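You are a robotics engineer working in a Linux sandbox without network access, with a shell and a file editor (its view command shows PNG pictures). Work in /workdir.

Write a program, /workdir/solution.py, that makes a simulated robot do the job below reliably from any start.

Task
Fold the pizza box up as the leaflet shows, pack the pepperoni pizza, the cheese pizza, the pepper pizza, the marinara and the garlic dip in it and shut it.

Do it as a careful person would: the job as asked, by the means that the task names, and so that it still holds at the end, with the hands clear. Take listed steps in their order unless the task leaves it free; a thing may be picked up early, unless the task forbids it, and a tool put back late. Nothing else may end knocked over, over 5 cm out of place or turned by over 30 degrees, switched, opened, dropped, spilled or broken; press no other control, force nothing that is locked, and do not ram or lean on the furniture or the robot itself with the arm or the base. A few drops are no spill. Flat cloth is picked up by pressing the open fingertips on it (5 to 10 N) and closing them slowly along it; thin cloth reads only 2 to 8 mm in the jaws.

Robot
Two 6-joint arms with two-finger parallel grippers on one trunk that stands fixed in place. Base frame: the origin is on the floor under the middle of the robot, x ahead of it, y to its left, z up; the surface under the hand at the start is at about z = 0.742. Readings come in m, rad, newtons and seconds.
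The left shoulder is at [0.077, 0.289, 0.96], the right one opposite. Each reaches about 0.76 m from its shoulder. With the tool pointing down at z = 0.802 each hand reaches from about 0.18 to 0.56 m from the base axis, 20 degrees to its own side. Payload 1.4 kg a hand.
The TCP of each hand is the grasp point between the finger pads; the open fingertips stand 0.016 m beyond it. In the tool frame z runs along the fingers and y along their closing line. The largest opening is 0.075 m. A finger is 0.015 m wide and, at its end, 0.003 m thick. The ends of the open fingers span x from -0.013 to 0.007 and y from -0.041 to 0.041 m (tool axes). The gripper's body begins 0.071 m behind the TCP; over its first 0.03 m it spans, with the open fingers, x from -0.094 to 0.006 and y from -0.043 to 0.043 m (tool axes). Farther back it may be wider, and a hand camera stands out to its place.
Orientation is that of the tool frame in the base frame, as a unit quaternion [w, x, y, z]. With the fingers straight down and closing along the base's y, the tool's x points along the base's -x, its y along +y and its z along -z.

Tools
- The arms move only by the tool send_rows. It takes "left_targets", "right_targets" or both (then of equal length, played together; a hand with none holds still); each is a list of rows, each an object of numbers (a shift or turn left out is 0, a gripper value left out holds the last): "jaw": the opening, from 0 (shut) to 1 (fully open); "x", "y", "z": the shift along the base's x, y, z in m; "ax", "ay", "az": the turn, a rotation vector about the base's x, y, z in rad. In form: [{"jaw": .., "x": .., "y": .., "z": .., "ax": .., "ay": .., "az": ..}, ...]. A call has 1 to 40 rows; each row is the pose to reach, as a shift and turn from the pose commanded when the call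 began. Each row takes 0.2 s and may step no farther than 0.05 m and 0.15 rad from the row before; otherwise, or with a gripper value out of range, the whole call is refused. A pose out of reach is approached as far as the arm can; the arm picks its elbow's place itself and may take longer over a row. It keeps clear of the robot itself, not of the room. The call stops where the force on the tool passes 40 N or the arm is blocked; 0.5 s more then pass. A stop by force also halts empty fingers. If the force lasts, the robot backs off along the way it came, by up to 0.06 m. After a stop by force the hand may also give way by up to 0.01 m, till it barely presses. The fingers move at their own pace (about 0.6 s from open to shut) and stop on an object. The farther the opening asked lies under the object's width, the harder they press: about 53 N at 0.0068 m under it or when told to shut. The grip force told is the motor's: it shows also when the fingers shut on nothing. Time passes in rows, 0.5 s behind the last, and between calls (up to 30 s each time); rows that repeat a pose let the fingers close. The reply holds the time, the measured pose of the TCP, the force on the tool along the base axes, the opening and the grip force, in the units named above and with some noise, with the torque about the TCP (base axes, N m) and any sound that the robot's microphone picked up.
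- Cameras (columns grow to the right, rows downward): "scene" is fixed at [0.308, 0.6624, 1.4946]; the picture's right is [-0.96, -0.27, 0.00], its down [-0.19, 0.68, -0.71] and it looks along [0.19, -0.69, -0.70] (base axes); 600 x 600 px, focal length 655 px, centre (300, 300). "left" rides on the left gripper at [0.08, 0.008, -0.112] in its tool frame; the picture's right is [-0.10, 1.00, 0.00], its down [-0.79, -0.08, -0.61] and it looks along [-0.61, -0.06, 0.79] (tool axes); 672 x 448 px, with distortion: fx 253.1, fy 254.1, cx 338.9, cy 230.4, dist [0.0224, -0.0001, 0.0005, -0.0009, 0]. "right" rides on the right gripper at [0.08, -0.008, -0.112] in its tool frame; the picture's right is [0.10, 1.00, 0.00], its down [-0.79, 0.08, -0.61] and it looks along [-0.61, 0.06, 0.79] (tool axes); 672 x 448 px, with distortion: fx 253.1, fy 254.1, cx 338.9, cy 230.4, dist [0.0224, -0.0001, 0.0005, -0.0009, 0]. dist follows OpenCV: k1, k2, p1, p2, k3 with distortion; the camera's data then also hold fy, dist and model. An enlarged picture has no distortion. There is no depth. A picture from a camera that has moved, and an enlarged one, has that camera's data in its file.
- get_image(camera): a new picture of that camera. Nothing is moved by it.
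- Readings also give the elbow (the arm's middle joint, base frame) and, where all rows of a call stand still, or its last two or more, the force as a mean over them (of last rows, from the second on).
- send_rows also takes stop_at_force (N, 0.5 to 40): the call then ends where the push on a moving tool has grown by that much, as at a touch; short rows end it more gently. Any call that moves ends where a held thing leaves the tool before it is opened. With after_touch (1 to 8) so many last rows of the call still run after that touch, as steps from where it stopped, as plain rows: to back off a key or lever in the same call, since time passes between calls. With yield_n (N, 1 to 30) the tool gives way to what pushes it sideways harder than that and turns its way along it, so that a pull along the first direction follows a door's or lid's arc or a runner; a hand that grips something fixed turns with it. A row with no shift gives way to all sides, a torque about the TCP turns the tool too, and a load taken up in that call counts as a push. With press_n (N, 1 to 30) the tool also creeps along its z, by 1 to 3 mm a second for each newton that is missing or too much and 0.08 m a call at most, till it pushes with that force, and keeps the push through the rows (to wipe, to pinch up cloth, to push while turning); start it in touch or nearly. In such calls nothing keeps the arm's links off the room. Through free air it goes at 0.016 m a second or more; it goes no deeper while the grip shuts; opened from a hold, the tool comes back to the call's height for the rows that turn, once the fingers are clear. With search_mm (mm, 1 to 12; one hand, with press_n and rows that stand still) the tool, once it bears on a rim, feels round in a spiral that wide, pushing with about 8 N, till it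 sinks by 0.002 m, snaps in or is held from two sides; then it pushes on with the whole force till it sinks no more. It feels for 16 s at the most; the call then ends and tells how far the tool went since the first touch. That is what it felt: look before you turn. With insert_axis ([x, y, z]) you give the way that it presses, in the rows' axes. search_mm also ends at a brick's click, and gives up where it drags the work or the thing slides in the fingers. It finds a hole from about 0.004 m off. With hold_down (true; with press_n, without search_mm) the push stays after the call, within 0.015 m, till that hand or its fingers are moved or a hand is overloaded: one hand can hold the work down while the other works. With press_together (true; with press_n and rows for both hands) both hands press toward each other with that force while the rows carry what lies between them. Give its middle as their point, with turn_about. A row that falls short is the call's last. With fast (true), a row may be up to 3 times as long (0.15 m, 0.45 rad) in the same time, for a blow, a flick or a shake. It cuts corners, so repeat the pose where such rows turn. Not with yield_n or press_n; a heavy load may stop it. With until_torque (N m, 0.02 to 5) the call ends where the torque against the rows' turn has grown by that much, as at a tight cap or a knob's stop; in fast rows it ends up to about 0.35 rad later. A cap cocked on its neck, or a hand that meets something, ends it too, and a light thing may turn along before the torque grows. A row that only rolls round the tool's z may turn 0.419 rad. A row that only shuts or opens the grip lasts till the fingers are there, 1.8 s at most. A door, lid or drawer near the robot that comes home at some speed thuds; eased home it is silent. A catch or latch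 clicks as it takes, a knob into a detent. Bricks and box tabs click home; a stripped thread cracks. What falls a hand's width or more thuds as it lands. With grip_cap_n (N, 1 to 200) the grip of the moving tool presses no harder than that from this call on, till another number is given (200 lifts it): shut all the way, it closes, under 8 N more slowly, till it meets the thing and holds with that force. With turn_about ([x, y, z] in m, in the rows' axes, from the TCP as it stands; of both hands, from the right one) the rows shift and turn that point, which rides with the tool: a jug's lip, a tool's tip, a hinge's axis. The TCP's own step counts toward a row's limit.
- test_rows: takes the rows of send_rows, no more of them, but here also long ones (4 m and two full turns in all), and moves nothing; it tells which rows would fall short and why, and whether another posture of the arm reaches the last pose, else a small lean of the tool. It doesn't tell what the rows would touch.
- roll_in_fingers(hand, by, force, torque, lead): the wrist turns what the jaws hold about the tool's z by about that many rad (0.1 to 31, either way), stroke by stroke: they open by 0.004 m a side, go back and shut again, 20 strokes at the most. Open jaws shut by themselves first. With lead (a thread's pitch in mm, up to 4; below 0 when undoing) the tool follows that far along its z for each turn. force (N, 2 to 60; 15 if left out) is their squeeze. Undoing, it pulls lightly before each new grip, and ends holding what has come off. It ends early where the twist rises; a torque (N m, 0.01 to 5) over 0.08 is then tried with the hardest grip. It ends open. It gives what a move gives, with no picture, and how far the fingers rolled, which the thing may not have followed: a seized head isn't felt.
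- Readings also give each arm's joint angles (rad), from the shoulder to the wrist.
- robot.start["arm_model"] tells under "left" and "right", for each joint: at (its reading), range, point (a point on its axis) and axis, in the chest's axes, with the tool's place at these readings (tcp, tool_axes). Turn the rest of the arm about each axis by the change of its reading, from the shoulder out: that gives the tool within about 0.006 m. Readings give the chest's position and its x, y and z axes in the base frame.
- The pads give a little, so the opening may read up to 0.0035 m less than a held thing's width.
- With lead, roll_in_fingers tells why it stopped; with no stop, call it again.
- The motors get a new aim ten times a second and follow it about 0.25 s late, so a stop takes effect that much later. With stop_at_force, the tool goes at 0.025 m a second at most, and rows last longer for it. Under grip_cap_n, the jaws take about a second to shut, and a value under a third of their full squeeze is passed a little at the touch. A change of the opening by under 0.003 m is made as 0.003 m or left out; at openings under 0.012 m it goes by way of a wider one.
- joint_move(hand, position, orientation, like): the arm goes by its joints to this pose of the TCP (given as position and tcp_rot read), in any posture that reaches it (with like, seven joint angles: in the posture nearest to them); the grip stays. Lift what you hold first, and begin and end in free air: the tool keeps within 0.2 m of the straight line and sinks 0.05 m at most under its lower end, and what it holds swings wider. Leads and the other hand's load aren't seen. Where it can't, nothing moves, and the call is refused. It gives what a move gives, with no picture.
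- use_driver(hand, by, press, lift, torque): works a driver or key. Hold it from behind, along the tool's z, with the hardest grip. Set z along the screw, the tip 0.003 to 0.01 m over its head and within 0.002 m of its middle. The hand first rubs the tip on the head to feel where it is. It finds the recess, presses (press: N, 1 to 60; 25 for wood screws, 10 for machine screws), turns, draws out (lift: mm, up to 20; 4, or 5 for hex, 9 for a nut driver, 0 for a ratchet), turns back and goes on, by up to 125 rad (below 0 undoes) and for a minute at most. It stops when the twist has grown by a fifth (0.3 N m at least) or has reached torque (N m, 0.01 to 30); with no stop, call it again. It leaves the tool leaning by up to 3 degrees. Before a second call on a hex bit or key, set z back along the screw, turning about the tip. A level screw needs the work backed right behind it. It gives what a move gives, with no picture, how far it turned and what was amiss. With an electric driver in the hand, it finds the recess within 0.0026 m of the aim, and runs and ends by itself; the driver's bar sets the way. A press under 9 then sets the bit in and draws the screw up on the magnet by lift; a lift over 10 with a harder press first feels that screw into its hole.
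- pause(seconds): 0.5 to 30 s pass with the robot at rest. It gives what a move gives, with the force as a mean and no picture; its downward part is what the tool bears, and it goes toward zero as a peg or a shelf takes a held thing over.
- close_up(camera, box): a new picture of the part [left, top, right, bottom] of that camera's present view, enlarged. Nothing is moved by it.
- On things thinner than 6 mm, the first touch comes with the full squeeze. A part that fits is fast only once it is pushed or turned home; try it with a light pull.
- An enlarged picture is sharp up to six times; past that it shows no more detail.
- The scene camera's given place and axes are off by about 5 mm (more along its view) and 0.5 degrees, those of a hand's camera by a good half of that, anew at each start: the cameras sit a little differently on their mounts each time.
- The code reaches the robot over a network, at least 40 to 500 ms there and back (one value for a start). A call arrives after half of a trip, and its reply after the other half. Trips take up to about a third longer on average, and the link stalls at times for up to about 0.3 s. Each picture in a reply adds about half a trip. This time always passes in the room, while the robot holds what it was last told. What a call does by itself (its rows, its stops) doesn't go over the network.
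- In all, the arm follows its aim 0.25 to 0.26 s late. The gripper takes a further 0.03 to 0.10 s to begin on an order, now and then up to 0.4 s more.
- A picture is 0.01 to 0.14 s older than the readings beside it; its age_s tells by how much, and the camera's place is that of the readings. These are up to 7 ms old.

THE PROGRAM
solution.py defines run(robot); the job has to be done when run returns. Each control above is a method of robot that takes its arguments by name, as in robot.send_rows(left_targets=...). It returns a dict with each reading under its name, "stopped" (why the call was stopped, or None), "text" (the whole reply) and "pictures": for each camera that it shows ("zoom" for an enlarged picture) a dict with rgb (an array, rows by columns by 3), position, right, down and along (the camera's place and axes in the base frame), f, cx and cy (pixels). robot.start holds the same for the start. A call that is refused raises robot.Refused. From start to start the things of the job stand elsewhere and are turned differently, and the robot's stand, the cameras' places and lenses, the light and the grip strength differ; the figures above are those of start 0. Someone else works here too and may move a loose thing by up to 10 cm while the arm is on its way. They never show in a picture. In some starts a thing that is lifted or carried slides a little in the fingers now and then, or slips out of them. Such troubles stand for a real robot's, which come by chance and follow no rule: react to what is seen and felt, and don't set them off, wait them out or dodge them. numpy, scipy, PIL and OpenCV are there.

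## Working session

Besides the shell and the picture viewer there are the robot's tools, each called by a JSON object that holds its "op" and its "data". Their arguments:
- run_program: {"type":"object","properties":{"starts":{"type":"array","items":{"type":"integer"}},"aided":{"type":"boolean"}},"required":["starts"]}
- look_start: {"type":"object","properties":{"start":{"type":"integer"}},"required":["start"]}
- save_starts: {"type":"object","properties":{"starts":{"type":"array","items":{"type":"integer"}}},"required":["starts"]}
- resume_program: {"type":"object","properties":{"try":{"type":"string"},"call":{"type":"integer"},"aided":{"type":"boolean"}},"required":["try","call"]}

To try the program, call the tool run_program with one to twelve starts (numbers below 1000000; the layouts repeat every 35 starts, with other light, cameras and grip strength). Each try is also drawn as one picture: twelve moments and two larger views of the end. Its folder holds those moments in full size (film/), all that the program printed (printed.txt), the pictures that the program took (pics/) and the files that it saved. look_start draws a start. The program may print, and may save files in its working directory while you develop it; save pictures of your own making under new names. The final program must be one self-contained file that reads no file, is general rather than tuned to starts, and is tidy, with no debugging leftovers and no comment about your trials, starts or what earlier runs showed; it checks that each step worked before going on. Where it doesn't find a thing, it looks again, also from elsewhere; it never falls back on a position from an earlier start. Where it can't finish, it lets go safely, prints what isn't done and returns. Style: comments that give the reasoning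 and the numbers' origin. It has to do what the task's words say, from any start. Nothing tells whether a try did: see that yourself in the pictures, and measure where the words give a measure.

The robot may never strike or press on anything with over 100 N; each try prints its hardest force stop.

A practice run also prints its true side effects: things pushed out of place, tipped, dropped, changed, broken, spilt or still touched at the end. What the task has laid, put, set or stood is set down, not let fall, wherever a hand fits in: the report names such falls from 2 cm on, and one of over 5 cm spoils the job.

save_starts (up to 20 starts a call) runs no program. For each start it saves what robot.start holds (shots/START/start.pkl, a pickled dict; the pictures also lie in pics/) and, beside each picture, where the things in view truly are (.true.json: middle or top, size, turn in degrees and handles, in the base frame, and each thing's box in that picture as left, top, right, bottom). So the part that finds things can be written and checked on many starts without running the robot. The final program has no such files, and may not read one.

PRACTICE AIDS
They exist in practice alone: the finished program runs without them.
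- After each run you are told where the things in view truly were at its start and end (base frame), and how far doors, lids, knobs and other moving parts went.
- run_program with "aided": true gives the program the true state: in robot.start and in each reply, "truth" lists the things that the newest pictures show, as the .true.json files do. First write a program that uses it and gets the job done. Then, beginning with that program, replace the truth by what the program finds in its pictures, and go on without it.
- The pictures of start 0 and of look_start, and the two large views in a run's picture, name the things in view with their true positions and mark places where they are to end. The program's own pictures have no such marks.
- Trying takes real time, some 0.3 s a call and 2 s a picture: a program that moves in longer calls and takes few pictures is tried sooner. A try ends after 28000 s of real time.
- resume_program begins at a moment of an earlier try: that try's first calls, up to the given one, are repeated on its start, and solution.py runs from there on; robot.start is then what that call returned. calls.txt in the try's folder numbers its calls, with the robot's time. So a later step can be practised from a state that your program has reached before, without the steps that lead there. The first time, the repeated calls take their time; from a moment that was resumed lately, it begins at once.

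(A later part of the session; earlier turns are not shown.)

```bash
cd /workdir && cat src/11_lid.py src/14_main.py src/dev.py; cat mk; cat exp.py; cat tools/off.py tools/all.py tools/lg tools/sub.py
```

```text
# ---------------------------------------------------------------------------------------------
# The lid. It takes about 1 N, and so does sliding the box, so the other hand always holds against.
# ---------------------------------------------------------------------------------------------

def lid_step(belief, side, rotation, radius, back, lid, force=0.0, spare=0.0):
    """Shut fingers that reach in from one side and touch the lid's outer face, so far from its crease."""
    folds = {"back": back, "lid": lid}
    panel = belief.panels(folds)["lid"]
    frame = pose(apply(panel, (HALF_X + WALL + radius, side * 60, 0)), belief.box[:3, :3])
    step = fingers_at(frame, (0, 0, 0), rotation, folds=folds)
    points = apply(inverse(panel) @ step.tool, hand_points(0))
    depth = points[side * points[:, 1] < HALF_Y, 2].max() + CARD / 2 + spare
    return step._replace(tool=pose(-depth * panel[:3, 2]) @ step.tool, push=np.r_[force * panel[:3, 2], 0, 0, 0])


def side_options(belief, path):
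    return {hand: [(abs(lean - 55) / 5 + abs(ahead) / 10, partial(path, belief, side, leaning(side * (ahead - 90), lean)))
                   for lean, ahead in itertools.product((45, 55, 62), (0, 15, -20))]
            for hand, side in zip(HANDS, (1, -1))}


def raise_path(belief, side, rotation):
    """The finger comes down to the lid's crease as soon as there is room, so that the back wall's crease takes the bend."""
    def step(back, **more):
        return lid_step(belief, side, rotation, np.clip(62 / sin(max(back, 5)) - WALL, 0, 125), back, belief["lid"], **more)

    under, free = step(belief["back"], spare=12), step(50, spare=12)
    up = [step(back, force=2) for back in spaced(belief["back"], 90)]
    return [drawn_back(under, 55), under], up, [step(75), step(60), free, drawn_back(free, 55)]


def raise_lid(cell):
    belief = cell.belief
    hand, make = approach(cell, 340, 50, side_options(belief, raise_path), ("back", "lid", "left flap", "right flap"), held=ON_BASE)
    near, up, leave = make()
    cell.move(hand, near, speed=60)
    cell.work(hand, up, stride=12, most=8)
    cell.wait(SETTING)
    snap(cell,r=250)    # DEV
    cell.move(hand, leave, speed=70)
    belief.box_may_slide(4)
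    belief.assume("back", 48, 10)
    belief.loosen("lid", 3)
    cell.inspect(hand)


def side_hold_path(belief, side, ahead, lean):
    """The slanted edges of the shut fingers lie across the top of a side wall."""
    point = apply(belief.box, (-40, side * HALF_Y, WALL))
    rotation = belief.box[:3, :3] @ rz(side * (ahead - 90)) @ ry(-lean) @ rz(180) @ DOWN
    step = Step(pose(point, rotation) @ pose((16, 0, -4)), 0)
    return [raised(step, 50), raised(step, 5)], [bearing_on(step, point, belief.box[:3, :3] @ (0, -side, -15))]


def backstop_path(belief, side, lean, heading):
    """Shut fingers that stand on the table right behind the back wall, opposite the hand that tucks the lip in."""
    y = side * (45 + WALL * np.tan(np.radians(lean)))
    step = fingers_at(belief.box, (0, y, 0), rx(side * lean) @ rz(heading), folds={"back": 88, "lid": 52})
    points = apply(inverse(belief.box) @ step.tool, hand_points(0))
    lowest = points[:, 2].min()
    shift = HALF_X + 5 - points[points[:, 2] < lowest + WALL + 3, 0].min(), 0, -CARD / 2 - lowest
    step = step._replace(tool=pose(belief.box[:3, :3] @ shift) @ step.tool)
    away = step._replace(tool=pose(12 * belief.box[:3, 0]) @ step.tool)
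    return [raised(away, 75), raised(away, 10), raised(step, 5)], [bearing_on(step, apply(step.tool, TIP), (0, 0, -14))]


def shut_path(belief, side, lean, ahead):
    """The open jaws reach in from one side: the rear fingertip pushes the lid, the front one catches and tucks the lip."""
    def step(back, lid, radius, gap=OPEN - 1, roll=0, tuck=0.0, spare=0.0):
        folds = {"back": back, "lid": lid}
        panel = belief.panels(folds)["lid"]
        frame = pose(apply(panel, (HALF_X + WALL + radius, side * 58, 0)), belief.box[:3, :3] @ ry(-roll) @ rz(side * ahead))
        step = fingers_at(frame, (-gap / 2, 0, 0), rz(-side * 90) @ ry(-lean), gap, folds=folds)
        points = apply(step.tool, hand_points(gap))
        points = apply(inverse(panel), points[apply(inverse(frame), points)[:, 0] > -1])
        depth = points[(side * points[:, 1] < HALF_Y) & (points[:, 0] < 272), 2].max() + CARD / 2 + spare
        return step._replace(tool=pose(-depth * panel[:3, 2]) @ step.tool,
                             push=np.r_[(not spare) * panel[:3, 2] + tuck * belief.box[:3, 0], 0, 0, 0])

    back, lid = belief["back"], belief["lid"]
    behind = step(back, lid, 115, spare=8)
    swing = [step(*angles, 117) for angles in ((back, lid), (70, lid + 5), (88, 25)) if sum(angles) >= back + lid]
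    # The lip has to pass the inner wall while the lid is still 20 degrees open.
    tuck = [step(87, 61, 100, 68, 12, 0.5), step(87, 69, 80, 65, 10, 2), step(87, 80, 80, 64, 9, 2)]
    press = [step(87, 81, 80, roll=4), step(87, 95, 100, roll=-8)]
    return [drawn_back(behind, 55), behind], swing + [step(88, 52, 120, 68, 10)], tuck, press


def plan_shutting(cell):
    """The cost, the hand that pushes, and what makes its path and the other hand's two."""
    belief, plans = cell.belief, [(np.inf, None, None, None, None)]
    for hand, side in zip(HANDS, (1, -1)):
        def beside(steps, touching, options):
            planner = Planner(cell, OTHER[hand], touching, [belief.joints_for(hand, step.tool) for step in steps])
            return planner.best((dislike, sum(make(), []), make) for dislike, make in options)

        cost, _, push, _ = cell.choose([(abs(ahead) / 5 + abs(lean - 46) / 5, partial(shut_path, belief, side, lean, ahead))
                                        for lean, ahead in itertools.product((36, 42, 50), (0, 12, -12))], ("lid", "lip"), [hand])
        if push:
            _, swing, tuck, press = push()
            more, hold = beside(swing, [OTHER[hand]], [(ahead / 15 + (40 - lean) / 4, partial(side_hold_path, belief, -side, ahead, lean))
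                                                       for ahead, lean in itertools.product((0, 15, 30), (33, 40))])
            most, stop = beside(swing[-1:] + tuck + press, ("back", "lid", "left back ear", "right back ear", "base"),
                                [(lean / 15 + abs(abs(heading) - 90) / 10, partial(backstop_path, belief, side, lean, heading))
                                 for lean, heading in itertools.product((10, 20, 30, 38), (90, -90, 70, -70, 110, -110))])
            plans.append((cost + more + most, hand, push, hold, stop))
    return min(plans, key=lambda plan: plan[0])


def shut_lid(cell, attempt):
    belief = cell.belief
    make_room(cell, [in_lane(cell, x, yaw) for x in (360, 330, 390) for yaw in (0, 20, -20)], partial(plan_shutting, cell), 60)
    cost, hand, push, hold, stop = plan_shutting(cell)
    note('shut',cost,hand,[brief(m.args[1:]) for m in (push,hold,stop) if m])    # DEV
    if cost > cell.TOO_TIGHT:
        raise Trouble("the arms have no room to shut the lid")
    other, place = OTHER[hand], belief["box"][:2]
    cell.park(hand)
    if not cell.arrive(other, hold()[0][0], place, True):
        raise Trouble("the box has moved")
    (over, on), (near, swing, tuck, press), (behind, down) = hold(), push(), stop()
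    cell.move(other, over + on, speed=50, rest=2)
    cell.go(hand, near[0])
    cell.move(hand, near, speed=60)
    cell.work(hand, swing, stride=30, most=3)
    for name, angle in swing[-1].folds.items():
        belief.assume(name, angle, 3)
    cell.move(other, [over[1], drawn_back(over[1], 80)], speed=50)
    cell.go(other, behind[0])
    snap(cell,cam=other)    # DEV
    cell.move(other, behind + down, speed=50, rest=2)
    show(cell,other,'stop');snap(cell,cam=hand);mark(cell,'swung')    # DEV
    for s in tuck+press: cell.work(hand, [s], stride=12, most=3);snap(cell,cam=hand)    # DEV
    cell.wait(2 * SETTING)
    cell.move(hand, [raised(press[-1], 12)], speed=10)
    snap(cell,cam=hand)    # DEV
    cell.move(other, behind[::-1], speed=50)
    cell.move(hand, [drawn_back(raised(press[-1], 12), 90)], speed=60)
    snap(cell,cam=hand)    # DEV
    belief.box_may_slide(8)
    belief.assume("back", 86, 2)
    belief.assume("lid", 93, 3)
    belief.assume("lip", 86, 3)
    cell.inspect(hand)


# ---------------------------------------------------------------------------------------------
# The job. Every step ends with a look at the box, and is repeated till that shows it done.
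# ---------------------------------------------------------------------------------------------

def survey(cell):
    """Find the blank, and by it the errors of both arms and all cameras."""
    belief = cell.belief
    find_box(belief, cell.scene)
    for hand in HANDS:
        belief.see_fingertips(View(hand, cell.robot.start["pictures"][hand]))
    for hand, s in zip(HANDS, (1, -1)):
        cell.lane = belief.box
        cell.inspect(hand)
        for point, heading in (((-40, s * 80, 0), s * 30), ((90, s * 70, 0), -s * 30), ((60, -s * 70, 0), -s * 60)):
            view = cell.view_of(hand, apply(belief.box, point), 200, heading)
            belief.see_fingertips(view)
            belief.see_box(view)
    cell.lane = belief.box


def lift_lid(cell, attempt):
    if cell.belief["back"] + cell.belief["lid"] < 22:
        tip_box(cell, "back", 60, 340, SETTING)
    raise_lid(cell)


# A step is done when its measure is good; after a second attempt, fair will do.
Job = namedtuple("Job", "text action measure good fair")


def jobs(cell):
    belief = cell.belief

    def angle(*names):
        return lambda: sum(belief[name] for name in names)

    # The ears must pass under the rolled front wall, and the lid's side flaps inside the walls.
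    for side in HANDS:
        yield Job(f"fold the {side} side up", partial(fold_flap, cell, side, FARTHEST), angle(side), 82, 76)
    for ear in ("left front ear", "right front ear"):
        yield Job(f"fold the {ear} in", partial(fold_ear, cell, ear, 138), angle(ear), 70, 62)
    for ear in ("right back ear", "left back ear"):
        yield Job(f"fold the {ear} in", partial(fold_ear, cell, ear, 152), angle(ear), 86, 84)
    yield Job("roll the front wall over and lock it", partial(fold_front, cell), lambda: bool(belief.locked), True, True)
    for side in HANDS:
        yield Job(f"fold the lid's {side} flap", partial(fold_flap, cell, side + " flap", FARTHEST), angle(side + " flap"), 86, 82)
    # The lip is left springy: its pressure on the inner wall is what keeps the lid shut.
    yield Job("fold the lid's front flap", partial(fold_flap, cell, "lip", 112), angle("lip"), 58, 50)
    yield Job("raise the back wall and the lid", partial(lift_lid, cell), angle("back", "lid"), 42, 35)
    yield Job("shut the lid", partial(shut_lid, cell), angle("back", "lid"), 175, 171)


def insist(cell, job):
    for attempt in range(5):
        try:
            job.action(attempt)
        except (Trouble, cell.robot.Refused) as trouble:
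            print(f"Trouble when trying to {job.text}: {trouble}")
            note('TROUBLE',job.text,trouble)    # DEV
            cell.let_go()
            cell.belief.box_may_slide(12)
            cell.inspect(cell.last_moved)
        note(f'JOB {job.text} #{attempt} -> {job.measure():.0f}')    # DEV
        if job.measure() >= (job.fair if attempt else job.good):
            return
    raise Trouble("five attempts have failed")


def run(robot):
    cell = Cell(robot)
    left_to_do = list(jobs(cell))
    try:
        survey(cell)
        while left_to_do:
            insist(cell, left_to_do[0])
            del left_to_do[0]
    except (Trouble, robot.Refused) as trouble:
        print(f"Stopped: {trouble}. Not done: {'; '.join(job.text for job in left_to_do)}.")
        cell.let_go()
    for hand in HANDS:
        with contextlib.suppress(Trouble, robot.Refused):
            cell.park(hand)

# ======================= development only =======================
import pickle as _pk, os as _os, time as _time
np.set_printoptions(precision=1,suppress=True,linewidth=220)
_log=open('log.txt','w'); _S={'n':0,'calls':0,'truth':{},'cell':None}
def note(*a):
    _log.write(' '.join(f'{x:.2f}' if isinstance(x,(float,np.floating)) else str(x) for x in a)+'\n');_log.flush()
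_N={'left side':'left','right side':'right','front wall':'front','wall top':'top','inner wall':'inner','back wall':'back','left lid wing':'left flap','right lid wing':'right flap','front flap':'lip','lid flap':'lip'}
def _sh(n): return {'left':'L','right':'R'}.get(n,''.join(w[0] for w in n.split()) if ' ' in n else n)
class Spy:
    def __init__(s,r): s._r=r; s.start=r.start; s.Refused=r.Refused; s._t(r.start)
    def _t(s,r):
        _S['truth']={_N.get(n:=x['name'].replace('pizza box ',''),n):x for x in r.get('truth',[])}
    def __getattr__(s,n):
        def f(**k):
            r=getattr(s._r,n)(**k);_S['calls']+=1;s._t(r)
            for l in r['text'].split('\n'):
                if any(w in l for w in('sound','click','heard','thud','left the','slip','reach','stopped')): note('  TEXT',l)
            return r
        return f
def truth(full=False):
    T=_S['truth'];b=T.get('pizza box')
    now={_sh(k):(f"{v['now']:.0f}" if abs(v['now'])>2.5 else '0') for k,v in sorted(T.items()) if 'now' in v}
    if b: now['box']='(%.0f %.0f %.0f y%.0f t%.0f)'%(*np.array(b['centre'])*1000,b['yaw']+90,b['tilt'])
    old=_S.setdefault('told',{});out=' '.join(f'{k}={v}' for k,v in now.items() if old.get(k,'0')!=v or(full and v!='0'));old.update(now)
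    return 'T '+out if out else ''
def est(b): return f"E {b['box'][[0,1,2,5]]} "+' '.join(f'{_sh(k)}={b[k]:.0f}'+'?'*(k in b.vague()) for k in sorted(CREASES) if abs(b[k])>2.5)
def show(cell,h,t='',finger=0):
    b=cell.belief;a=cell.arms[h];want=apply(inverse(b.box)@a.step.tool,TIP+(0,finger*a.step.gap/2,0));r=b.reading
    note(f"#{_S['calls']} {t} {h[0]} tip",cell.tip(h,finger),'err',cell.tip(h,finger)-want,'rot',np.degrees(rotvec(b.tool(h)[:3,:3]@a.step.tool[:3,:3].T))@b.box[:3,:3],'F',np.array(r[h+'_ft_force']),f"gap {b.gap(h):.1f}/{r[h+'_finger_force']:.0f}",truth())
def tell_fit(self,view):
    _S['q'].append(f'{self.share:.2f}'+','.join(map(_sh,self.doubted[:3])))
    im=view.rgb[...,::-1].copy();l=self.outline(view,np.arange(len(EDGE_POINT)),self.robot_solids(view.camera))
    for p,s in zip(l.pixels,self.support(view,l)): cv2.circle(im,(int(p[0]*8),int(p[1]*8)),7,(255,0,0) if s>.5 else (0,0,255),-1,cv2.LINE_AA,3)
    cv2.imwrite(f"fit_{_S['calls']:03}_{view.camera}.jpg",im)
_see=Belief.see_box
def _see_box(self,view,*a):
    n=f"{_S['calls']:03}_{view.camera}";_S['q']=[]
    pre=(self.state.copy(),self.covariance.copy(),{k:v for k,v in self.reading.items() if k!='pictures'})
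    _pk.dump((pre,{k:v for k,v in view.__dict__.items() if k!='tree'},_S['truth'],{k:v for k,v in _S['start'].items() if k!='pictures'}),open(f'look_{n}.pkl','wb'))
    ok=_see(self,view,*a)
    e,t=errs(self) if ok else "LOST",truth()
    if e or t or len(_S['q'])>1 or self.share<.85: note(f"  look {n} q={'/'.join(_S['q'])}",e,t)
    return ok
Belief.see_box=_see_box
def snap(cell,p=(0,0,20),r=130,cam='scene'):
    v=cell.close_up(apply(cell.belief.box,p),r) if cam=='scene' else cell.picture(cam)
    cv2.imwrite(f"snap_{_S['calls']:03}.jpg",v.rgb[...,::-1]);note('  snap',_S['calls'],truth())
def mark(cell,name):
    cell.belief.reading=cell.robot.pause(seconds=.5)
    d={k:v for k,v in cell.__dict__.items() if k not in('robot','belief','arms','scene')};d['_locked']=cell.belief.locked
    _pk.dump((_S['start'],cell.belief.state,cell.belief.covariance,{h:(a.command,a.joints,a.heading,tuple(a.step)) for h,a in cell.arms.items()},d,_S['calls']),open(f'mark_{name}.pkl','wb'))
    note('MARK',name,'call',_S['calls'],'t',cell.belief.reading['time'])
def begin(robot,saved=None):
    robot=Spy(robot);_S['start']=now=robot.start
    if saved is None: return Cell(robot)
    robot.start,x,P,arms,d,_S['calls']=_pk.load(open(saved,'rb'));_S['start']=robot.start
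    cell=Cell(robot);cell.__dict__.update(d);b=cell.belief;b.state,b.covariance,b.reading=x,P,now;b.locked=d.get('_locked',set())
    for h,a in cell.arms.items(): a.command,a.joints,a.heading,s=arms[h];a.step=Step(*s);a.step=a.step._replace(push=np.r_[a.step.push,0,0,0][:6])
    return cell
def zoomtip(cell,h,box=(270,140,410,233)):
    im=cell.robot.close_up(camera=h,box=list(box))['pictures']['zoom']['rgb'];cv2.imwrite(f"snap_{_S['calls']:03}.jpg",np.asarray(im)[...,::-1])
def brief(a):
    if isinstance(a,dict): return '{'+' '.join(f'{_sh(k)}:{brief(v)}' for k,v in a.items())+'}'
    if isinstance(a,(tuple,list)): return '('+' '.join(map(brief,a))+')'
    if isinstance(a,np.ndarray): return brief(list(a[:3,3] if len(a)==4 and a.ndim>1 else 100*a[:,2] if a.ndim>1 else a))
    return f'{a:.0f}' if isinstance(a,(float,np.floating)) else str(a)[:30]
def guarded(f):
    def run(robot):
        try: f(robot)
        except Exception:
            import traceback;note(traceback.format_exc()[-700:])
    return run
def errs(b):
    T=_S['truth'];out=[f"{_sh(k)}={b[k]:.0f}{'?'*(k in b.vague())}"+(f"({T[k]['now']:.0f})" if k in T else '') for k in CREASES if k in b.vague() or k in T and abs(b[k]-T[k]['now'])>3.5]
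    if 'pizza box' in T:
        t=T['pizza box'];d=b['box'][[0,1,2,5]]-[*np.array(t['centre'])*1000,t['yaw']+90]
        if np.abs(d-_S.get('d',0)).max()>2.5: out.append(f'dbox={d}');_S['d']=d
    elif not T: return est(b)
    return 'E '+' '.join(out) if out else ''
_call=Cell.call;_lags=[]
def _call2(self,control,**k):
    r=_call(self,control,**k)
    for h,a in self.arms.items():
        if h+'_targets' in k or control=='pause': _lags.append((h,_S['calls'],r['time'],a.chain.solve(a.command),a.joints,self.belief.joints(h),a.heading,a.step.push.any() or a.step.squeeze,control))
    _pk.dump(_lags,open('lags.pkl','wb'));return r
Cell.call=_call2
def play(robot,first=0,last=99,saved=None):
    cell=begin(robot,saved)
    if not saved: survey(cell);mark(cell,'0')
    for i,job in list(enumerate(jobs(cell)))[first:last]:
        insist(cell,job);mark(cell,str(i+1))
    return cell
#!/bin/bash
# mk exp.py : builds a development solution.py
cd /workdir; cat src/[0-9]*.py src/dev.py ${1:-exp.py} > solution.py; python3 -c "import ast;ast.parse(open('solution.py').read())"
@guarded
def run(robot):
    play(robot)
exec(open('/workdir/tools/load.py').read())
import json,copy
def show(*a,**k): pass
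_d=open('/workdir/src/dev.py').read();exec(_d[_d.index('def brief'):_d.index('def guarded')]);_sh=str
def snap(*a,**k): pass
class Fake:
    """Ideal kinematics, no physics."""
    class Refused(Exception): pass
    def __init__(s,n):
        s.start=pickle.load(open(f'/workdir/shots/{n}/start.pkl','rb'));s.r={k:v for k,v in s.start.items() if k!='pictures'};s.r['stopped']=None;s.r['text']='';s.t=0
    def send_rows(s,**k):
        s.r=dict(s.r)
        for h in HANDS:
            rows=k.get(h+'_targets')
            if rows:
                s.t+=.2*len(rows)+.5
                P=read_pose(s.r,h);w=rows[-1]
                s.r[h+'_position']=list(P[:3,3]/1000+[w['x'],w['y'],w['z']])
                x,y,z,q=Rotation.from_matrix(turn([w['ax'],w['ay'],w['az']])@P[:3,:3]).as_quat();s.r[h+'_tcp_rot']=[q,x,y,z]
                s.r[h+'_finger_gap']=max(w['jaw']*.075,.0025 if k.get('grip_cap_n') else .008)
        return s.r
    def pause(s,seconds): s.t+=seconds;return s.r
def true_things(n):
    T={}
    for c in('scene','left','right'):
        for x in json.load(open(f'/workdir/shots/{n}/pics/000_{c}.true.json'))['things']: T[x['name']]=x
    return T
def fake(n,x=None,**angles):
    cell=Cell(Fake(n));b=cell.belief;t=true_things(n)['pizza box']
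    b.state[b.part['box']]=[*np.array(t['centre'])*1000,0,0,t['yaw']+90]
    cell.lane=b.box
    if x is not None: b.state[b.part['box'][:3]]=apply(b.box,((x-b['box'][0])/b.box[0,0],0,0))
    for k,v in angles.items(): b.state[b.part[k.replace('_',' ')]]=v
    cell.look=lambda *a:1.0
    return cell
from scipy.spatial import HalfspaceIntersection
from scipy.optimize import linprog
_V={}
def verts(pl):
    k=pl.tobytes()
    if k not in _V:
        r=linprog([0,0,0,-1],A_ub=np.c_[pl[:,:3],np.ones(len(pl))],b_ub=-pl[:,3],bounds=[(None,None)]*4)
        _V[k]=HalfspaceIntersection(pl,r.x[:3]).intersections
    return _V[k]
def draw(cell,steps={},folds={},zoom=0.55,centre=(380,-50,850),views=('top','side'),size=400):
    """steps: hand -> Step"""
    b=cell.belief;S=[]
    for h,col in(('left',(60,160,60)),('right',(200,90,60))):
        st=steps.get(h) or cell.arms[h].aimed();folds={**folds,**st.folds}
        S+=[(f,p,col) for f,p in hand_solids(st.tool,st.gap)+link_solids(*b.chains[h].forward(b.joints_for(h,st.tool))[1:])]
    S+=[(b.box@f,p,(200,200,200)) for f,p in zip(panel_poses({**b.angles,**folds}).values(),PANEL_SOLIDS)]
    S+=[(np.eye(4),block((0,-400,745),(145,400,865)),(90,90,90))]
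    out=[]
    for v in views:
        R={'top':np.array([[1,0,0],[0,-1,0],[0,0,1.]]),'side':np.array([[1,0,0],[0,0,-1],[0,-1,0.]])@b.box[:3,:3].T,'front':np.array([[0,-1,0],[0,0,-1],[-1,0,0.]])@b.box[:3,:3].T}[v]
        im=np.full((size,size,3),255,np.uint8)
        P=[((apply(f,verts(p))-centre)@R.T*zoom+size/2,c) for f,p,c in S]
        for q,c in sorted(P,key=lambda e:e[0][:,2].mean()):
            h=cv2.convexHull(np.int32(q[:,:2]*4));o=im.copy();cv2.fillConvexPoly(o,h,c,cv2.LINE_AA,2);im=cv2.addWeighted(o,.5,im,.5,0);cv2.polylines(im,[h],True,(0,0,0),1,cv2.LINE_AA,2)
        out.append(im)
    return np.vstack(out)
def mark(*a): pass
def resumed(f='/workdir/m.pkl'):
    start,x,P,arms,d,_=pickle.load(open(f,'rb'))
    r=Fake(0);r.start=start;r.r={k:v for k,v in start.items() if k!='pictures'};r.r['stopped']=None
    cell=Cell(r);cell.__dict__.update(d);b=cell.belief;b.state,b.covariance=x,P;b.locked=d.get('_locked',set())
    for h,a in cell.arms.items():
        a.command,a.joints,a.heading,s=arms[h];a.step=Step(*s);a.step=a.step._replace(push=np.r_[a.step.push,0,0,0][:6])
        r.r[h+'_position']=list(a.command[:3,3]/1000);x_,y,z,q=Rotation.from_matrix(a.command[:3,:3]).as_quat();r.r[h+'_tcp_rot']=[q,x_,y,z]
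    b.reading=r.r;cell.look=lambda *a:1.0
    return cell
def why(P,steps):
    out=[]
    for s in steps:
        j=P.belief.joints_for(P.hand,s.tool);pts=apply(s.tool,hand_points(s.gap));_,_,e,w,m,_=P.chain.forward(j)[1];L=np.r_[np.linspace(e,w,6),[m]]
        tp,ed=P.card(s.folds);lim=np.degrees(np.minimum(j-P.chain.limits[:,0],P.chain.limits[:,1]-j));lim[2]=(np.degrees(j[2])-14)/3
        out.append((lim.min(),lim.argmin()+1,min(P.TRUNK(pts),P.TRUNK(L)-45),min(P.other(pts)-15,P.other(L)-60),min(tp(pts),distance_to(hand_solids(s.tool,s.gap))(ed)),P.clutter(pts)))
    o=np.array(out);k=o.argmin(0)
    return f'room {o[k[0],0]:.0f}(J{o[k[0],1]:.0f}@{k[0]}) '+' '.join(f'{n} {o[k[i],i]:.0f}@{k[i]}' for i,n in((2,'trunk'),(3,'other'),(4,'card'),(5,'clutter')))+f' /{len(steps)}'
_choose=Cell.choose
def _choose2(self,options,touching=(),hands=HANDS,held=False):
    pass
    r=c,h,m,hold=_choose(self,options,touching,hands,held)
    if m:
        if VERB: print('  >',why(Planner(self,h,touching,[self.belief.joints_for(OTHER[h],self.parking(OTHER[h]).tool)]),[s for p in m() for s in p]),f'cost {c:.0f}')
        self.chosen=h,m
        if VERB and hold:
            w=sum(m(),[])[::3];st=hold();self.hold=st
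            print('  hold',brief(hold.args[1]),why(Planner(self,OTHER[h],[n for n in PANELS if n=='base' or abs(self.belief[n])<7],[self.belief.joints_for(h,s.tool) for s in w]),[raised(st,65)]+[st._replace(folds=o.folds) for o in w]))
    elif VERB:
        for h in hands:
            P=Planner(self,h,touching,[self.belief.joints_for(OTHER[h],self.parking(OTHER[h]).tool)])
            O=options[h] if h in options else options
            R=sorted(((-min(P.chain.room(self.belief.joints_for(h,s.tool)) for p in m() for s in p),i) for i,(d,m) in enumerate(O)))
            for _,i in R[:3]: m=O[i][1];print('  no:',h,brief(m.args[1:]),why(P,[s for p in m() for s in p]))
    return r
Cell.choose=_choose2;VERB=True
def film(cell,hand,steps,k=5,**kw):
    cv2.imwrite('/workdir/v/m.png',np.hstack([draw(cell,{hand:steps[i]},**kw) for i in np.linspace(0,len(steps)-1,k).round().astype(int)]))
Arm.lag=lambda s:np.zeros(3)

Belief.see_box=lambda s,v,*a:(s.covariance.__imul__(0.01),True)[1]
Belief.see_fingertips=lambda s,v:True
Cell.picture=lambda s,c:None
Cell.check_pinch=lambda s,h:None
Cell.settle=lambda s,h,steps,speed=60:s.move(h,steps,speed)
Arm.amend=lambda s,k:None
# all.py first last layouts... : the jobs offline, with ideal results
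import sys,time
exec(open('/workdir/tools/off.py').read());VERB=False
_mv=Cell.move
def _move(s,h,steps,*a,**k):
    _mv(s,h,steps,*a,**k)
    if steps[-1].push[2]<-22 and steps[-1].gap==0: s.clicks+=2
    if steps[-1].squeeze and 'inner' in steps[-1].folds: s.belief.reading[h+'_finger_gap']=.009
Cell.move=_move
def _ins(s,h):
    _insp(s,h)
    if s.belief['inner']>50 and s.belief['inner']<60: s.belief.state[s.belief.part['inner']]=38
    if s.belief['front']==30: s.belief.state[s.belief.part['front']]=22
_insp=Cell.inspect;Cell.inspect=_ins
for n in map(int,sys.argv[1:]):
    out=[];t=time.time()
    def note(*a):
        if a[0]=='chose': out.append(f"{a[3].split('_')[0]}:{a[1][0]}{float(a[2]):.0f}"+(a[4][a[4].rindex('('):].split()[0]+')' if 'slide' in a[3] else ''))
        elif a[0][:3]=='JOB': out.append('='+a[0].split()[-1]+' |')
        else: out.append(' '.join(brief(x) for x in a))
    c=fake(n);c.belief.covariance*=.01;p=c.belief['box'][[0,1,5]].round()
    try:
        for j in jobs(c):
            if 'pack' not in j.text: insist(c,j)
    except Trouble as e: out.append(f'FAIL {e}')
    print(n,p,' '.join(out),f'{time.time()-t:.0f}s',flush=True)
#!/bin/bash
# lg dir from to : the log between two marks, without the routine lines
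awk -v a="MARK $2 " -v b="MARK $3 " 'index($0,b){exit} f{print} index($0,a){f=1}' /workdir/runs/$1/log.txt | grep -v "^out of" | grep -v "${V:-XXX}" | sed -e 's/  */ /g' -e 's/\[ /[/g' | cut -c1-${W:-170}
def sub(f,a,b,n=1):
    import glob
    f=glob.glob(f'/workdir/src/{f}*')[0];s=open(f).read();assert a in s,(f,a);open(f,'w').write(s.replace(a,b,n))
```

```bash
cd /workdir
ls runs | tail -8; for s in 2 12; do echo == $s; grep -E "prise|caught|lifted|JOB|over |TROUBLE" runs/072_start$s/log.txt | sed -e 's/  */ /g' -e 's/\[ /[/g' | cut -c1-165 | head -70; done
```

```text
070_start10
071_start10
072_start12
072_start2
073_start1
073_start3
073_start4
073_start6
== 2
chose right 0.0 prise_path (left 27 0 0 0 4) None
#24 caught r tip [-1.7 103.8 -7. ] err [-1.7 -2.8 -6.1] rot [1.3 1.4 -0.8] F [-0.7 6.8 23.8] gap 67.7/16 T box=(453 -171 735 y2 t0)
#26 lifted r tip [-2.3 99.2 5.9] err [-2.3 -2.4 -10.6] rot [-0.9 -0. 0.1] F [1.1 6.4 21.2] gap 49.0/7 T L=31 box=(453 -180 735 y3 t0)
chose right 0.0 prise_path (left 27 0 0 0 4) None
#35 caught r tip [-1.7 104. -7.3] err [-1.7 -2.6 -6.4] rot [1.1 1.4 -0.4] F [0.3 5.5 22.6] gap 64.1/9 T box=(453 -177 735 y3 t0)
#37 lifted r tip [-2.3 99.1 5.6] err [-2.3 -2.6 -10.9] rot [-1.3 -0.4 0.2] F [0.7 5.6 22.6] gap 49.1/8 T L=49 box=(453 -182 735 y3 t0)
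#48 over r tip [3.5 62.6 23.1] err [3.5 -1.3 10.2] rot [-0.8 -0.2 -0.1] F [-1.4 -0.6 3.9] gap 4.3/37 T L=144 lbe=-13 lfe=-13 box=(456 -184 738 y2 t2)
JOB fold the left side up #0 -> 89
chose right 14.2 prise_path (right 27 0 0 180 4) None
#74 caught r tip [-4.3 -103.1 -6.4] err [-4.3 3.4 -5.5] rot [-1.2 1. 1. ] F [1.8 -6.3 26.8] gap 70.7/16 T box=(410 -181 735 y3 t0)
#76 lifted r tip [-1.6 -104.2 8.1] err [-1.6 -2.6 -8.4] rot [-1.1 1. 0.1] F [0.4 -2.7 22. ] gap 49.1/7 T R=35 box=(410 -178 735 y3 t0)
#88 over r tip [4.4 -54.1 25.2] err [1.6 1.9 8.7] rot [0.7 -0.3 -0.5] F [0.2 -1.2 2.9] gap 4.0/36 T R=140 rbe=-8 rfe=-8 box=(412 -171 735 y2 t0)
JOB fold the right side up #0 -> 85
#108 over r tip [-43. 65.2 26.2] err [0.8 -0.4 0.5] rot [-1.4 1.6 -0.2] F [0.4 1.1 3.9] gap 2.2/59 T L=87 lfe=138 box=(408 -176 736 y3 t1)
JOB fold the left front ear in #0 -> 83
#128 over r tip [-57.8 -56.2 24. ] err [0.1 -0.7 -2. ] rot [-0.5 0.8 0.1] F [1.5 0.3 2.1] gap 2.0/59 T R=89 rfe=113
JOB fold the right front ear in #0 -> 68
#146 over r tip [-43.1 -67.9 24.5] err [-0.7 -0.7 -1.2] rot [-0.2 0.2 0.5] F [-1.7 -0.4 3. ] gap 2.0/59 T R=88 rfe=140
JOB fold the right front ear in #1 -> 85
#165 over r tip [64.7 -55.9 24.1] err [2.9 -1.8 -2. ] rot [-1.2 -0.5 0. ] F [1.8 -0.7 4.5] gap 2.2/59 T R=89 rbe=107 box=(407 -175 735 y3 t0)
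JOB fold the right back ear in #0 -> 63
#188 over r tip [57.9 -44.6 29.7] err [26. 28.4 3.5] rot [4.4 -1.4 -12.1] F [-1.7 5.3 2. ] gap 2.9/59 T R=77 rbe=134 box=(416 -157 736 y10 t0)
JOB fold the right back ear in #1 -> 82
#206 over r tip [45.8 -64.1 24.9] err [9.3 13.3 -0.3] rot [2.4 -0.4 -10.5] F [2.7 3. 5.3] gap 2.9/59 T R=86 rbe=142 rfe=83 box=(413 -162 736 y8 t0)
JOB fold the right back ear in #2 -> 86
#226 over r tip [72.9 44.8 26. ] err [1. -1.7 -1.1] rot [0.1 -0.4 -0. ] F [0.4 -1.3 2.3] gap 2.0/59 T L=89 lbe=92
JOB fold the left back ear in #0 -> 54
#246 over r tip [41.2 42.5 26.7] err [3.9 -33. 1.4] rot [-6.2 0.9 7. ] F [4.1 -3.6 5. ] gap 2.3/59 T L=81 lbe=134 box=(397 -182 736 y-3 t1)
JOB fold the left back ear in #1 -> 81
#264 over r tip [40.6 47.6 24.9] err [4.2 -29.8 -0.3] rot [-5.4 0.8 8.8] F [2. -4.9 3.4] gap 2.5/59 T L=81 lbe=137 box=(393 -192 735 y-7 t0)
JOB fold the left back ear in #2 -> 83
#282 over r tip [38.9 44.4 26.3] err [3.2 -35. 1.1] rot [-6.5 1. 9.7] F [0.2 -5.9 3.2] gap 2.7/59 T L=80 lbe=136 box=(373 -207 736 y-17 t1)
JOB fold the left back ear in #3 -> 83
#304 over r tip [39.7 54.6 29. ] err [4.6 -26.7 3.9] rot [-6. 0. 8.7] F [2.5 -4. 4.6] gap 2.5/59 T L=81 lbe=144 box=(360 -215 736 y-24 t1)
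JOB fold the left back ear in #4 -> 86
#339 over r tip [-103.8 -1.4 57.7] err [2.3 -1.4 3.9] rot [-0.3 -0.8 0.1] F [-1.1 0. 1.1] gap 2.3/25 T front=39 inner=72 top=15 box=(409 -177 735 y3 t0)
JOB roll the front wall over and lock it #0 -> 0
JOB roll the front wall over and lock it #1 -> 0
JOB roll the front wall over and lock it #2 -> 1
chose right 0.0 prise_path (left flap 27 0 0 0 4) None
#583 caught r tip [198. 92.1 -7.3] err [-1.8 -2. -6.3] rot [1.3 1.4 -0.5] F [0.9 7.1 24.7] gap 68.8/15 T box=(266 -182 735 y3 t0)
#585 lifted r tip [196.8 90. 6.3] err [-3. 1.7 -9.8] rot [0.3 -0.1 0.4] F [0.2 5. 20.6] gap 47.2/8 T lf=39 rbe=85 box=(265 -187 735 y3 t0)
#601 over r tip [200.3 58.9 13.7] err [0.5 -0.7 1. ] rot [-0.6 0.2 -0.3] F [-2. -0.5 0.3] gap 2.2/33 T lf=153 box=(266 -186 735 y2 t0)
JOB fold the lid's left flap #0 -> 90
chose right 4.4 prise_path (right flap 27 0 0 180 4) None
#611 caught r tip [196.8 -91.4 -6.7] err [-3. 2.6 -5.7] rot [-1.5 0.5 0.2] F [1.7 -5.9 26.2] gap 69.7/16 T box=(267 -190 735 y3 t0)
#613 lifted r tip [199.1 -93.5 7.6] err [-0.6 -5.2 -8.5] rot [-2. 0.1 0. ] F [1.7 -5. 21.9] gap 48.1/8 T rf=43
#624 over r tip [225.8 -58.2 14.1] err [2.6 2.3 1.9] rot [0.8 -0.8 -0.1] F [-1.8 -1.1 0.7] gap 2.2/35 T rf=153 box=(265 -183 735 y2 t0)
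JOB fold the lid's right flap #0 -> 91
chose right 0.0 prise_path (lip 27 0 0 0 3) None
#637 caught r tip [274.6 -2.2 -8.7] err [-3.8 -2.2 -8.2] rot [-1. 0.5 1.3] F [9. 0.3 21.8] gap 62.8/17 T box=(266 -187 735 y2 t0)
#639 lifted r tip [257.2 -5. 2.3] err [-15.5 -5. -13.8] rot [-2.3 2.7 0.3] F [6.9 0.9 19. ] gap 47.2/7 T lip=37 box=(249 -187 735 y2 t0)
chose right 0.0 prise_path (lip 27 0 0 0 3) None
#651 caught r tip [272.3 -1.6 -8.4] err [-6.1 -1.6 -8. ] rot [-0.9 0.6 1.4] F [10.1 1.4 22.2] gap 60.5/16 T box=(248 -186 735 y2 t0)
#653 lifted r tip [258.8 -2.5 2.6] err [-13.9 -2.5 -13.6] rot [-1.7 2.9 1. ] F [6.6 1.1 19.2] gap 48.2/7 T lip=60 box=(242 -186 735 y1 t0)
#665 over r tip [260.2 2.5 18.4] err [-1.2 2.5 -2.9] rot [0.4 0.7 -0.1] F [0.8 0.1 -0.1] gap 2.3/35 T lip=110 box=(239 -180 735 y1 t0)
JOB fold the lid's front flap #0 -> 67
JOB raise the back wall and the lid #0 -> 41
JOB raise the back wall and the lid #1 -> 43
TROUBLE shut the lid the box isn't to be found
== 12
chose left 0.0 prise_path (left 27 0 0 0 4) None
#25 caught l tip [-4.2 107.5 -3.6] err [-4.2 0.9 -2.6] rot [1.7 0.3 -0.4] F [0. 5.8 26.3] gap 66.7/14 T box=(350 -35 739 y-7 t0)
#27 lifted l tip [-3.4 108. 9.9] err [-3.4 6.4 -6.6] rot [1.8 0.7 -0.2] F [1.1 3.4 25.1] gap 50.2/7 T L=35 box=(349 -36 739 y-7 t0)
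TROUBLE fold the left side up the right hand has missed the card
JOB fold the left side up #0 -> 15
chose right 0.0 prise_path (left 27 0 0 0 3) None
#54 caught r tip [2.2 103.9 -2.6] err [2.2 -2.7 -2.2] rot [0.2 -0.7 -0.2] F [-1. 8.5 26. ] gap 65.0/14 T box=(391 -80 739 y11 t0)
#56 lifted r tip [3.3 104.4 11.1] err [3.3 2.7 -5.5] rot [-0. -2. 0.3] F [-1.1 4.5 22.5] gap 49.7/7 T L=46 box=(391 -82 739 y10 t0)
#67 over r tip [-23.3 65.5 22. ] err [1.7 3.1 8.5] rot [0.5 -0.1 -0.2] F [-0.4 1.1 4.7] gap 5.3/34 T L=143 lbe=-12 lfe=-12 box=(393 -81 739 y10 t0)
JOB fold the left side up #1 -> 91
chose right 12.9 prise_path (right 27 0 0 180 4) None
#89 caught r tip [-2.9 -106.2 -0.6] err [-2.9 0.4 0.4] rot [-1.5 0.3 -0.1] F [-4.4 -7.3 29.5] gap 70.3/16 T box=(401 -50 739 y-7 t0)
#91 lifted r tip [-3.1 -108.8 12. ] err [-3.1 -7.2 -4.5] rot [-2.5 0.6 -0.1] F [-1.6 -4. 26.2] gap 48.5/6 T R=36 box=(401 -49 739 y-7 t0)
TROUBLE fold the right side up the left hand has missed the card
JOB fold the right side up #0 -> 18
TROUBLE fold the right side up the left hand has missed the card
JOB fold the right side up #1 -> 15
chose right 23.1 prise_path (right 27 0 0 180 5) None
#151 caught r tip [-0.1 -106.6 -0.2] err [-0.1 -0.1 1.3] rot [-2.3 -0.9 0.7] F [-1.6 -8.1 26.8] gap 67.9/17 T box=(398 -53 739 y-7 t0)
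#153 lifted r tip [1. -102.8 12.2] err [1. -1.2 -4.3] rot [-1.6 -0.5 0.4] F [-1.2 -3.7 26. ] gap 49.0/6 T R=50 box=(399 -48 739 y-7 t0)
#170 over l tip [3.7 -56.6 25.3] err [-2.4 0.3 9.2] rot [-0.5 -0.9 -0.7] F [0.3 -1. 2.7] gap 4.1/40 T R=142 rbe=-10 rfe=-10 box=(398 -47 740 y-8 t1)
JOB fold the right side up #2 -> 88
#192 over l tip [-82.7 52.9 25.6] err [-0.9 -0.4 -0.5] rot [-0.5 0.7 0. ] F [0.4 0. 5. ] gap 1.9/59 T L=87 lfe=78
JOB fold the left front ear in #0 -> 46
#211 over l tip [-41.5 69.6 24.7] err [1. 2.4 -1. ] rot [-0. 0.4 -0. ] F [-0.1 1.2 0.9] gap 1.9/60 T L=88 lfe=140
JOB fold the left front ear in #1 -> 85
#229 over r tip [-83.8 -46.4 25. ] err [-0.7 1.1 -2. ] rot [0. 0.1 0.7] F [3.3 0.3 3.4] gap 2.2/59 T R=86 rfe=77
JOB fold the right front ear in #0 -> 46
#247 over r tip [-40.9 -67.9 24.5] err [1.6 -0.7 -1.1] rot [0.1 -0.1 0.5] F [0.4 0.3 1.5] gap 1.9/59 T R=88 rfe=140
JOB fold the right front ear in #1 -> 85
#270 over r tip [43.1 -68.3 26.2] err [1.1 -0.6 0.6] rot [-0.4 0.5 -0.2] F [-0.7 0.5 2. ] gap 1.9/59 T rbe=142 box=(397 -49 740 y-7 t1)
JOB fold the right back ear in #0 -> 84
#299 over r tip [42.5 -78.6 23.7] err [-0.2 -0.6 -2.3] rot [-0.5 -0.1 -0.4] F [0.9 0.2 4.3] gap 2.2/59 T R=89 rbe=155 box=(371 -39 739 y-7 t0)
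JOB fold the right back ear in #1 -> 89
#319 over l tip [38.1 63.9 25.7] err [0.8 -0.2 -0.8] rot [-0.6 -0.7 0.3] F [4.3 -1.5 6. ] gap 2.2/59 T lbe=142
JOB fold the left back ear in #0 -> 85
#338 over r tip [45.5 64.3 25.9] err [2.8 -13.7 -0.2] rot [-3.9 -0.2 3.7] F [1.6 -3.3 4.1] gap 2.2/59 T L=84 lbe=145 box=(363 -47 740 y-11 t1)
JOB fold the left back ear in #1 -> 87
#373 over r tip [-107.6 -2.1 61.9] err [2.2 -2.1 5.3] rot [-0.4 -0.7 -0. ] F [-1.7 -0.8 0.6] gap 2.4/25 T front=37 inner=64 top=15 box=(397 -48 739 y-8 t0)
JOB roll the front wall over and lock it #0 -> 1
chose left 2.1 prise_path (left flap 27 -40 0 0 4) None
#502 caught l tip [156.9 92.3 -4.1] err [-2.9 -1.8 -3.1] rot [1.7 -0.1 -0.5] F [1.9 4.7 23.7] gap 65.0/5 T box=(236 -18 739 y-7 t0)
#504 lifted l tip [158.7 80.2 7.4] err [-1.1 -8.1 -8.6] rot [-1.7 -0.6 0.9] F [0.8 3. 24.5] gap 46.6/0 T box=(236 -17 739 y-6 t0)
chose left 1.5 prise_path (left flap 27 -40 0 0 4) None
#514 caught l tip [154.8 91.8 -4.7] err [-5. -2.3 -3.7] rot [1.7 -0. -0.8] F [0.7 4.1 27.6] gap 63.1/8 T box=(237 -13 739 y-6 t0)
#516 lifted l tip [156.4 80.7 6.8] err [-3.3 -7.7 -9.3] rot [-1.8 0.3 1.1] F [-0.6 4.3 25. ] gap 46.8/0 T box=(237 -12 739 y-6 t0)
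JOB fold the lid's left flap #0 -> 3
chose left 1.3 prise_path (left flap 27 -40 0 0 3) None
#525 caught l tip [156.4 91.9 -4.4] err [-3.4 -2.2 -4. ] rot [0.8 0.5 -0.3] F [1.2 4.7 28. ] gap 64.8/8 T box=(237 -10 739 y-6 t0)
#527 lifted l tip [157.8 80.5 7.3] err [-1.9 -7.8 -8.8] rot [-1.4 -0. 1. ] F [-0.7 4.6 26.3] gap 47.3/0 T box=(237 -9 739 y-6 t0)
chose left 1.9 prise_path (left flap 27 -40 0 0 3) None
#536 caught l tip [156.3 92.2 -4.4] err [-3.5 -1.9 -4. ] rot [0.8 0.3 -0.5] F [-0.3 4.6 26.1] gap 64.8/7 T box=(237 -6 739 y-6 t0)
#538 lifted l tip [158. 80.6 7.3] err [-1.7 -7.7 -8.8] rot [-1.7 0.2 1.2] F [-0.6 4.5 25.6] gap 47.5/0 T box=(238 -5 739 y-6 t0)
JOB fold the lid's left flap #1 -> 3
chose left 3.3 prise_path (left flap 27 -40 0 0 5) None
#547 caught l tip [155.8 94. -4.4] err [-3.9 0. -2.9] rot [2.5 -0.3 -0.9] F [0.8 4.8 27.9] gap 62.6/7 T box=(238 -2 739 y-6 t0)
#549 lifted l tip [156.6 83.8 7.9] err [-3.1 -4.5 -8.2] rot [-0.9 0.1 1.2] F [-0.4 3.5 26. ] gap 47.5/0 T box=(238 -1 739 y-6 t0)
chose left 8.7 prise_path (left flap 27 -40 0 0 5) None
#562 caught l tip [155.3 101.6 -2.9] err [-4.4 7.6 -1.4] rot [6. 0.4 -1. ] F [1.4 3. 31.2] gap 55.7/2 
#564 lifted l tip [158.5 93.8 7.4] err [-1.3 5.5 -8.7] rot [2.1 0.6 -0.2] F [0.4 4.9 28.6] gap 44.2/0 T box=(238 0 739 y-6 t0)
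JOB fold the lid's left flap #2 -> 3
chose left 6.7 prise_path (left flap 27 -40 0 0 4) None
#577 caught l tip [153.9 101. -3.5] err [-5.8 7. -2.6] rot [5.6 -0.5 -0.9] F [1.1 2.9 33.7] gap 59.5/2 
#579 lifted l tip [158.7 95.7 8. ] err [-1. 7.4 -8.1] rot [2.1 0.2 -0.5] F [1.6 4.1 27.8] gap 45.6/0 T box=(237 -2 739 y-6 t0)
chose left 5.1 prise_path (left flap 27 -40 0 0 4) None
#592 caught l tip [155.3 102. -0.3] err [-4.4 7.9 0.7] rot [6.4 -0.2 -1.2] F [1.6 2.2 31.9] gap 56.4/2 
#594 lifted l tip [157.7 96.1 8.9] err [-2.1 7.8 -7.2] rot [3. 1.3 -0.4] F [-0.7 3.8 25.9] gap 45.6/0 T box=(237 -3 739 y-6 t0)
JOB fold the lid's left flap #3 -> 3
chose left 3.2 prise_path (left flap 27 -40 0 0 3) None
#605 caught l tip [156.3 99.6 0.4] err [-3.4 5.5 0.8] rot [5.6 -0.6 -1.1] F [1.2 2.3 29.2] gap 59.5/2 
```

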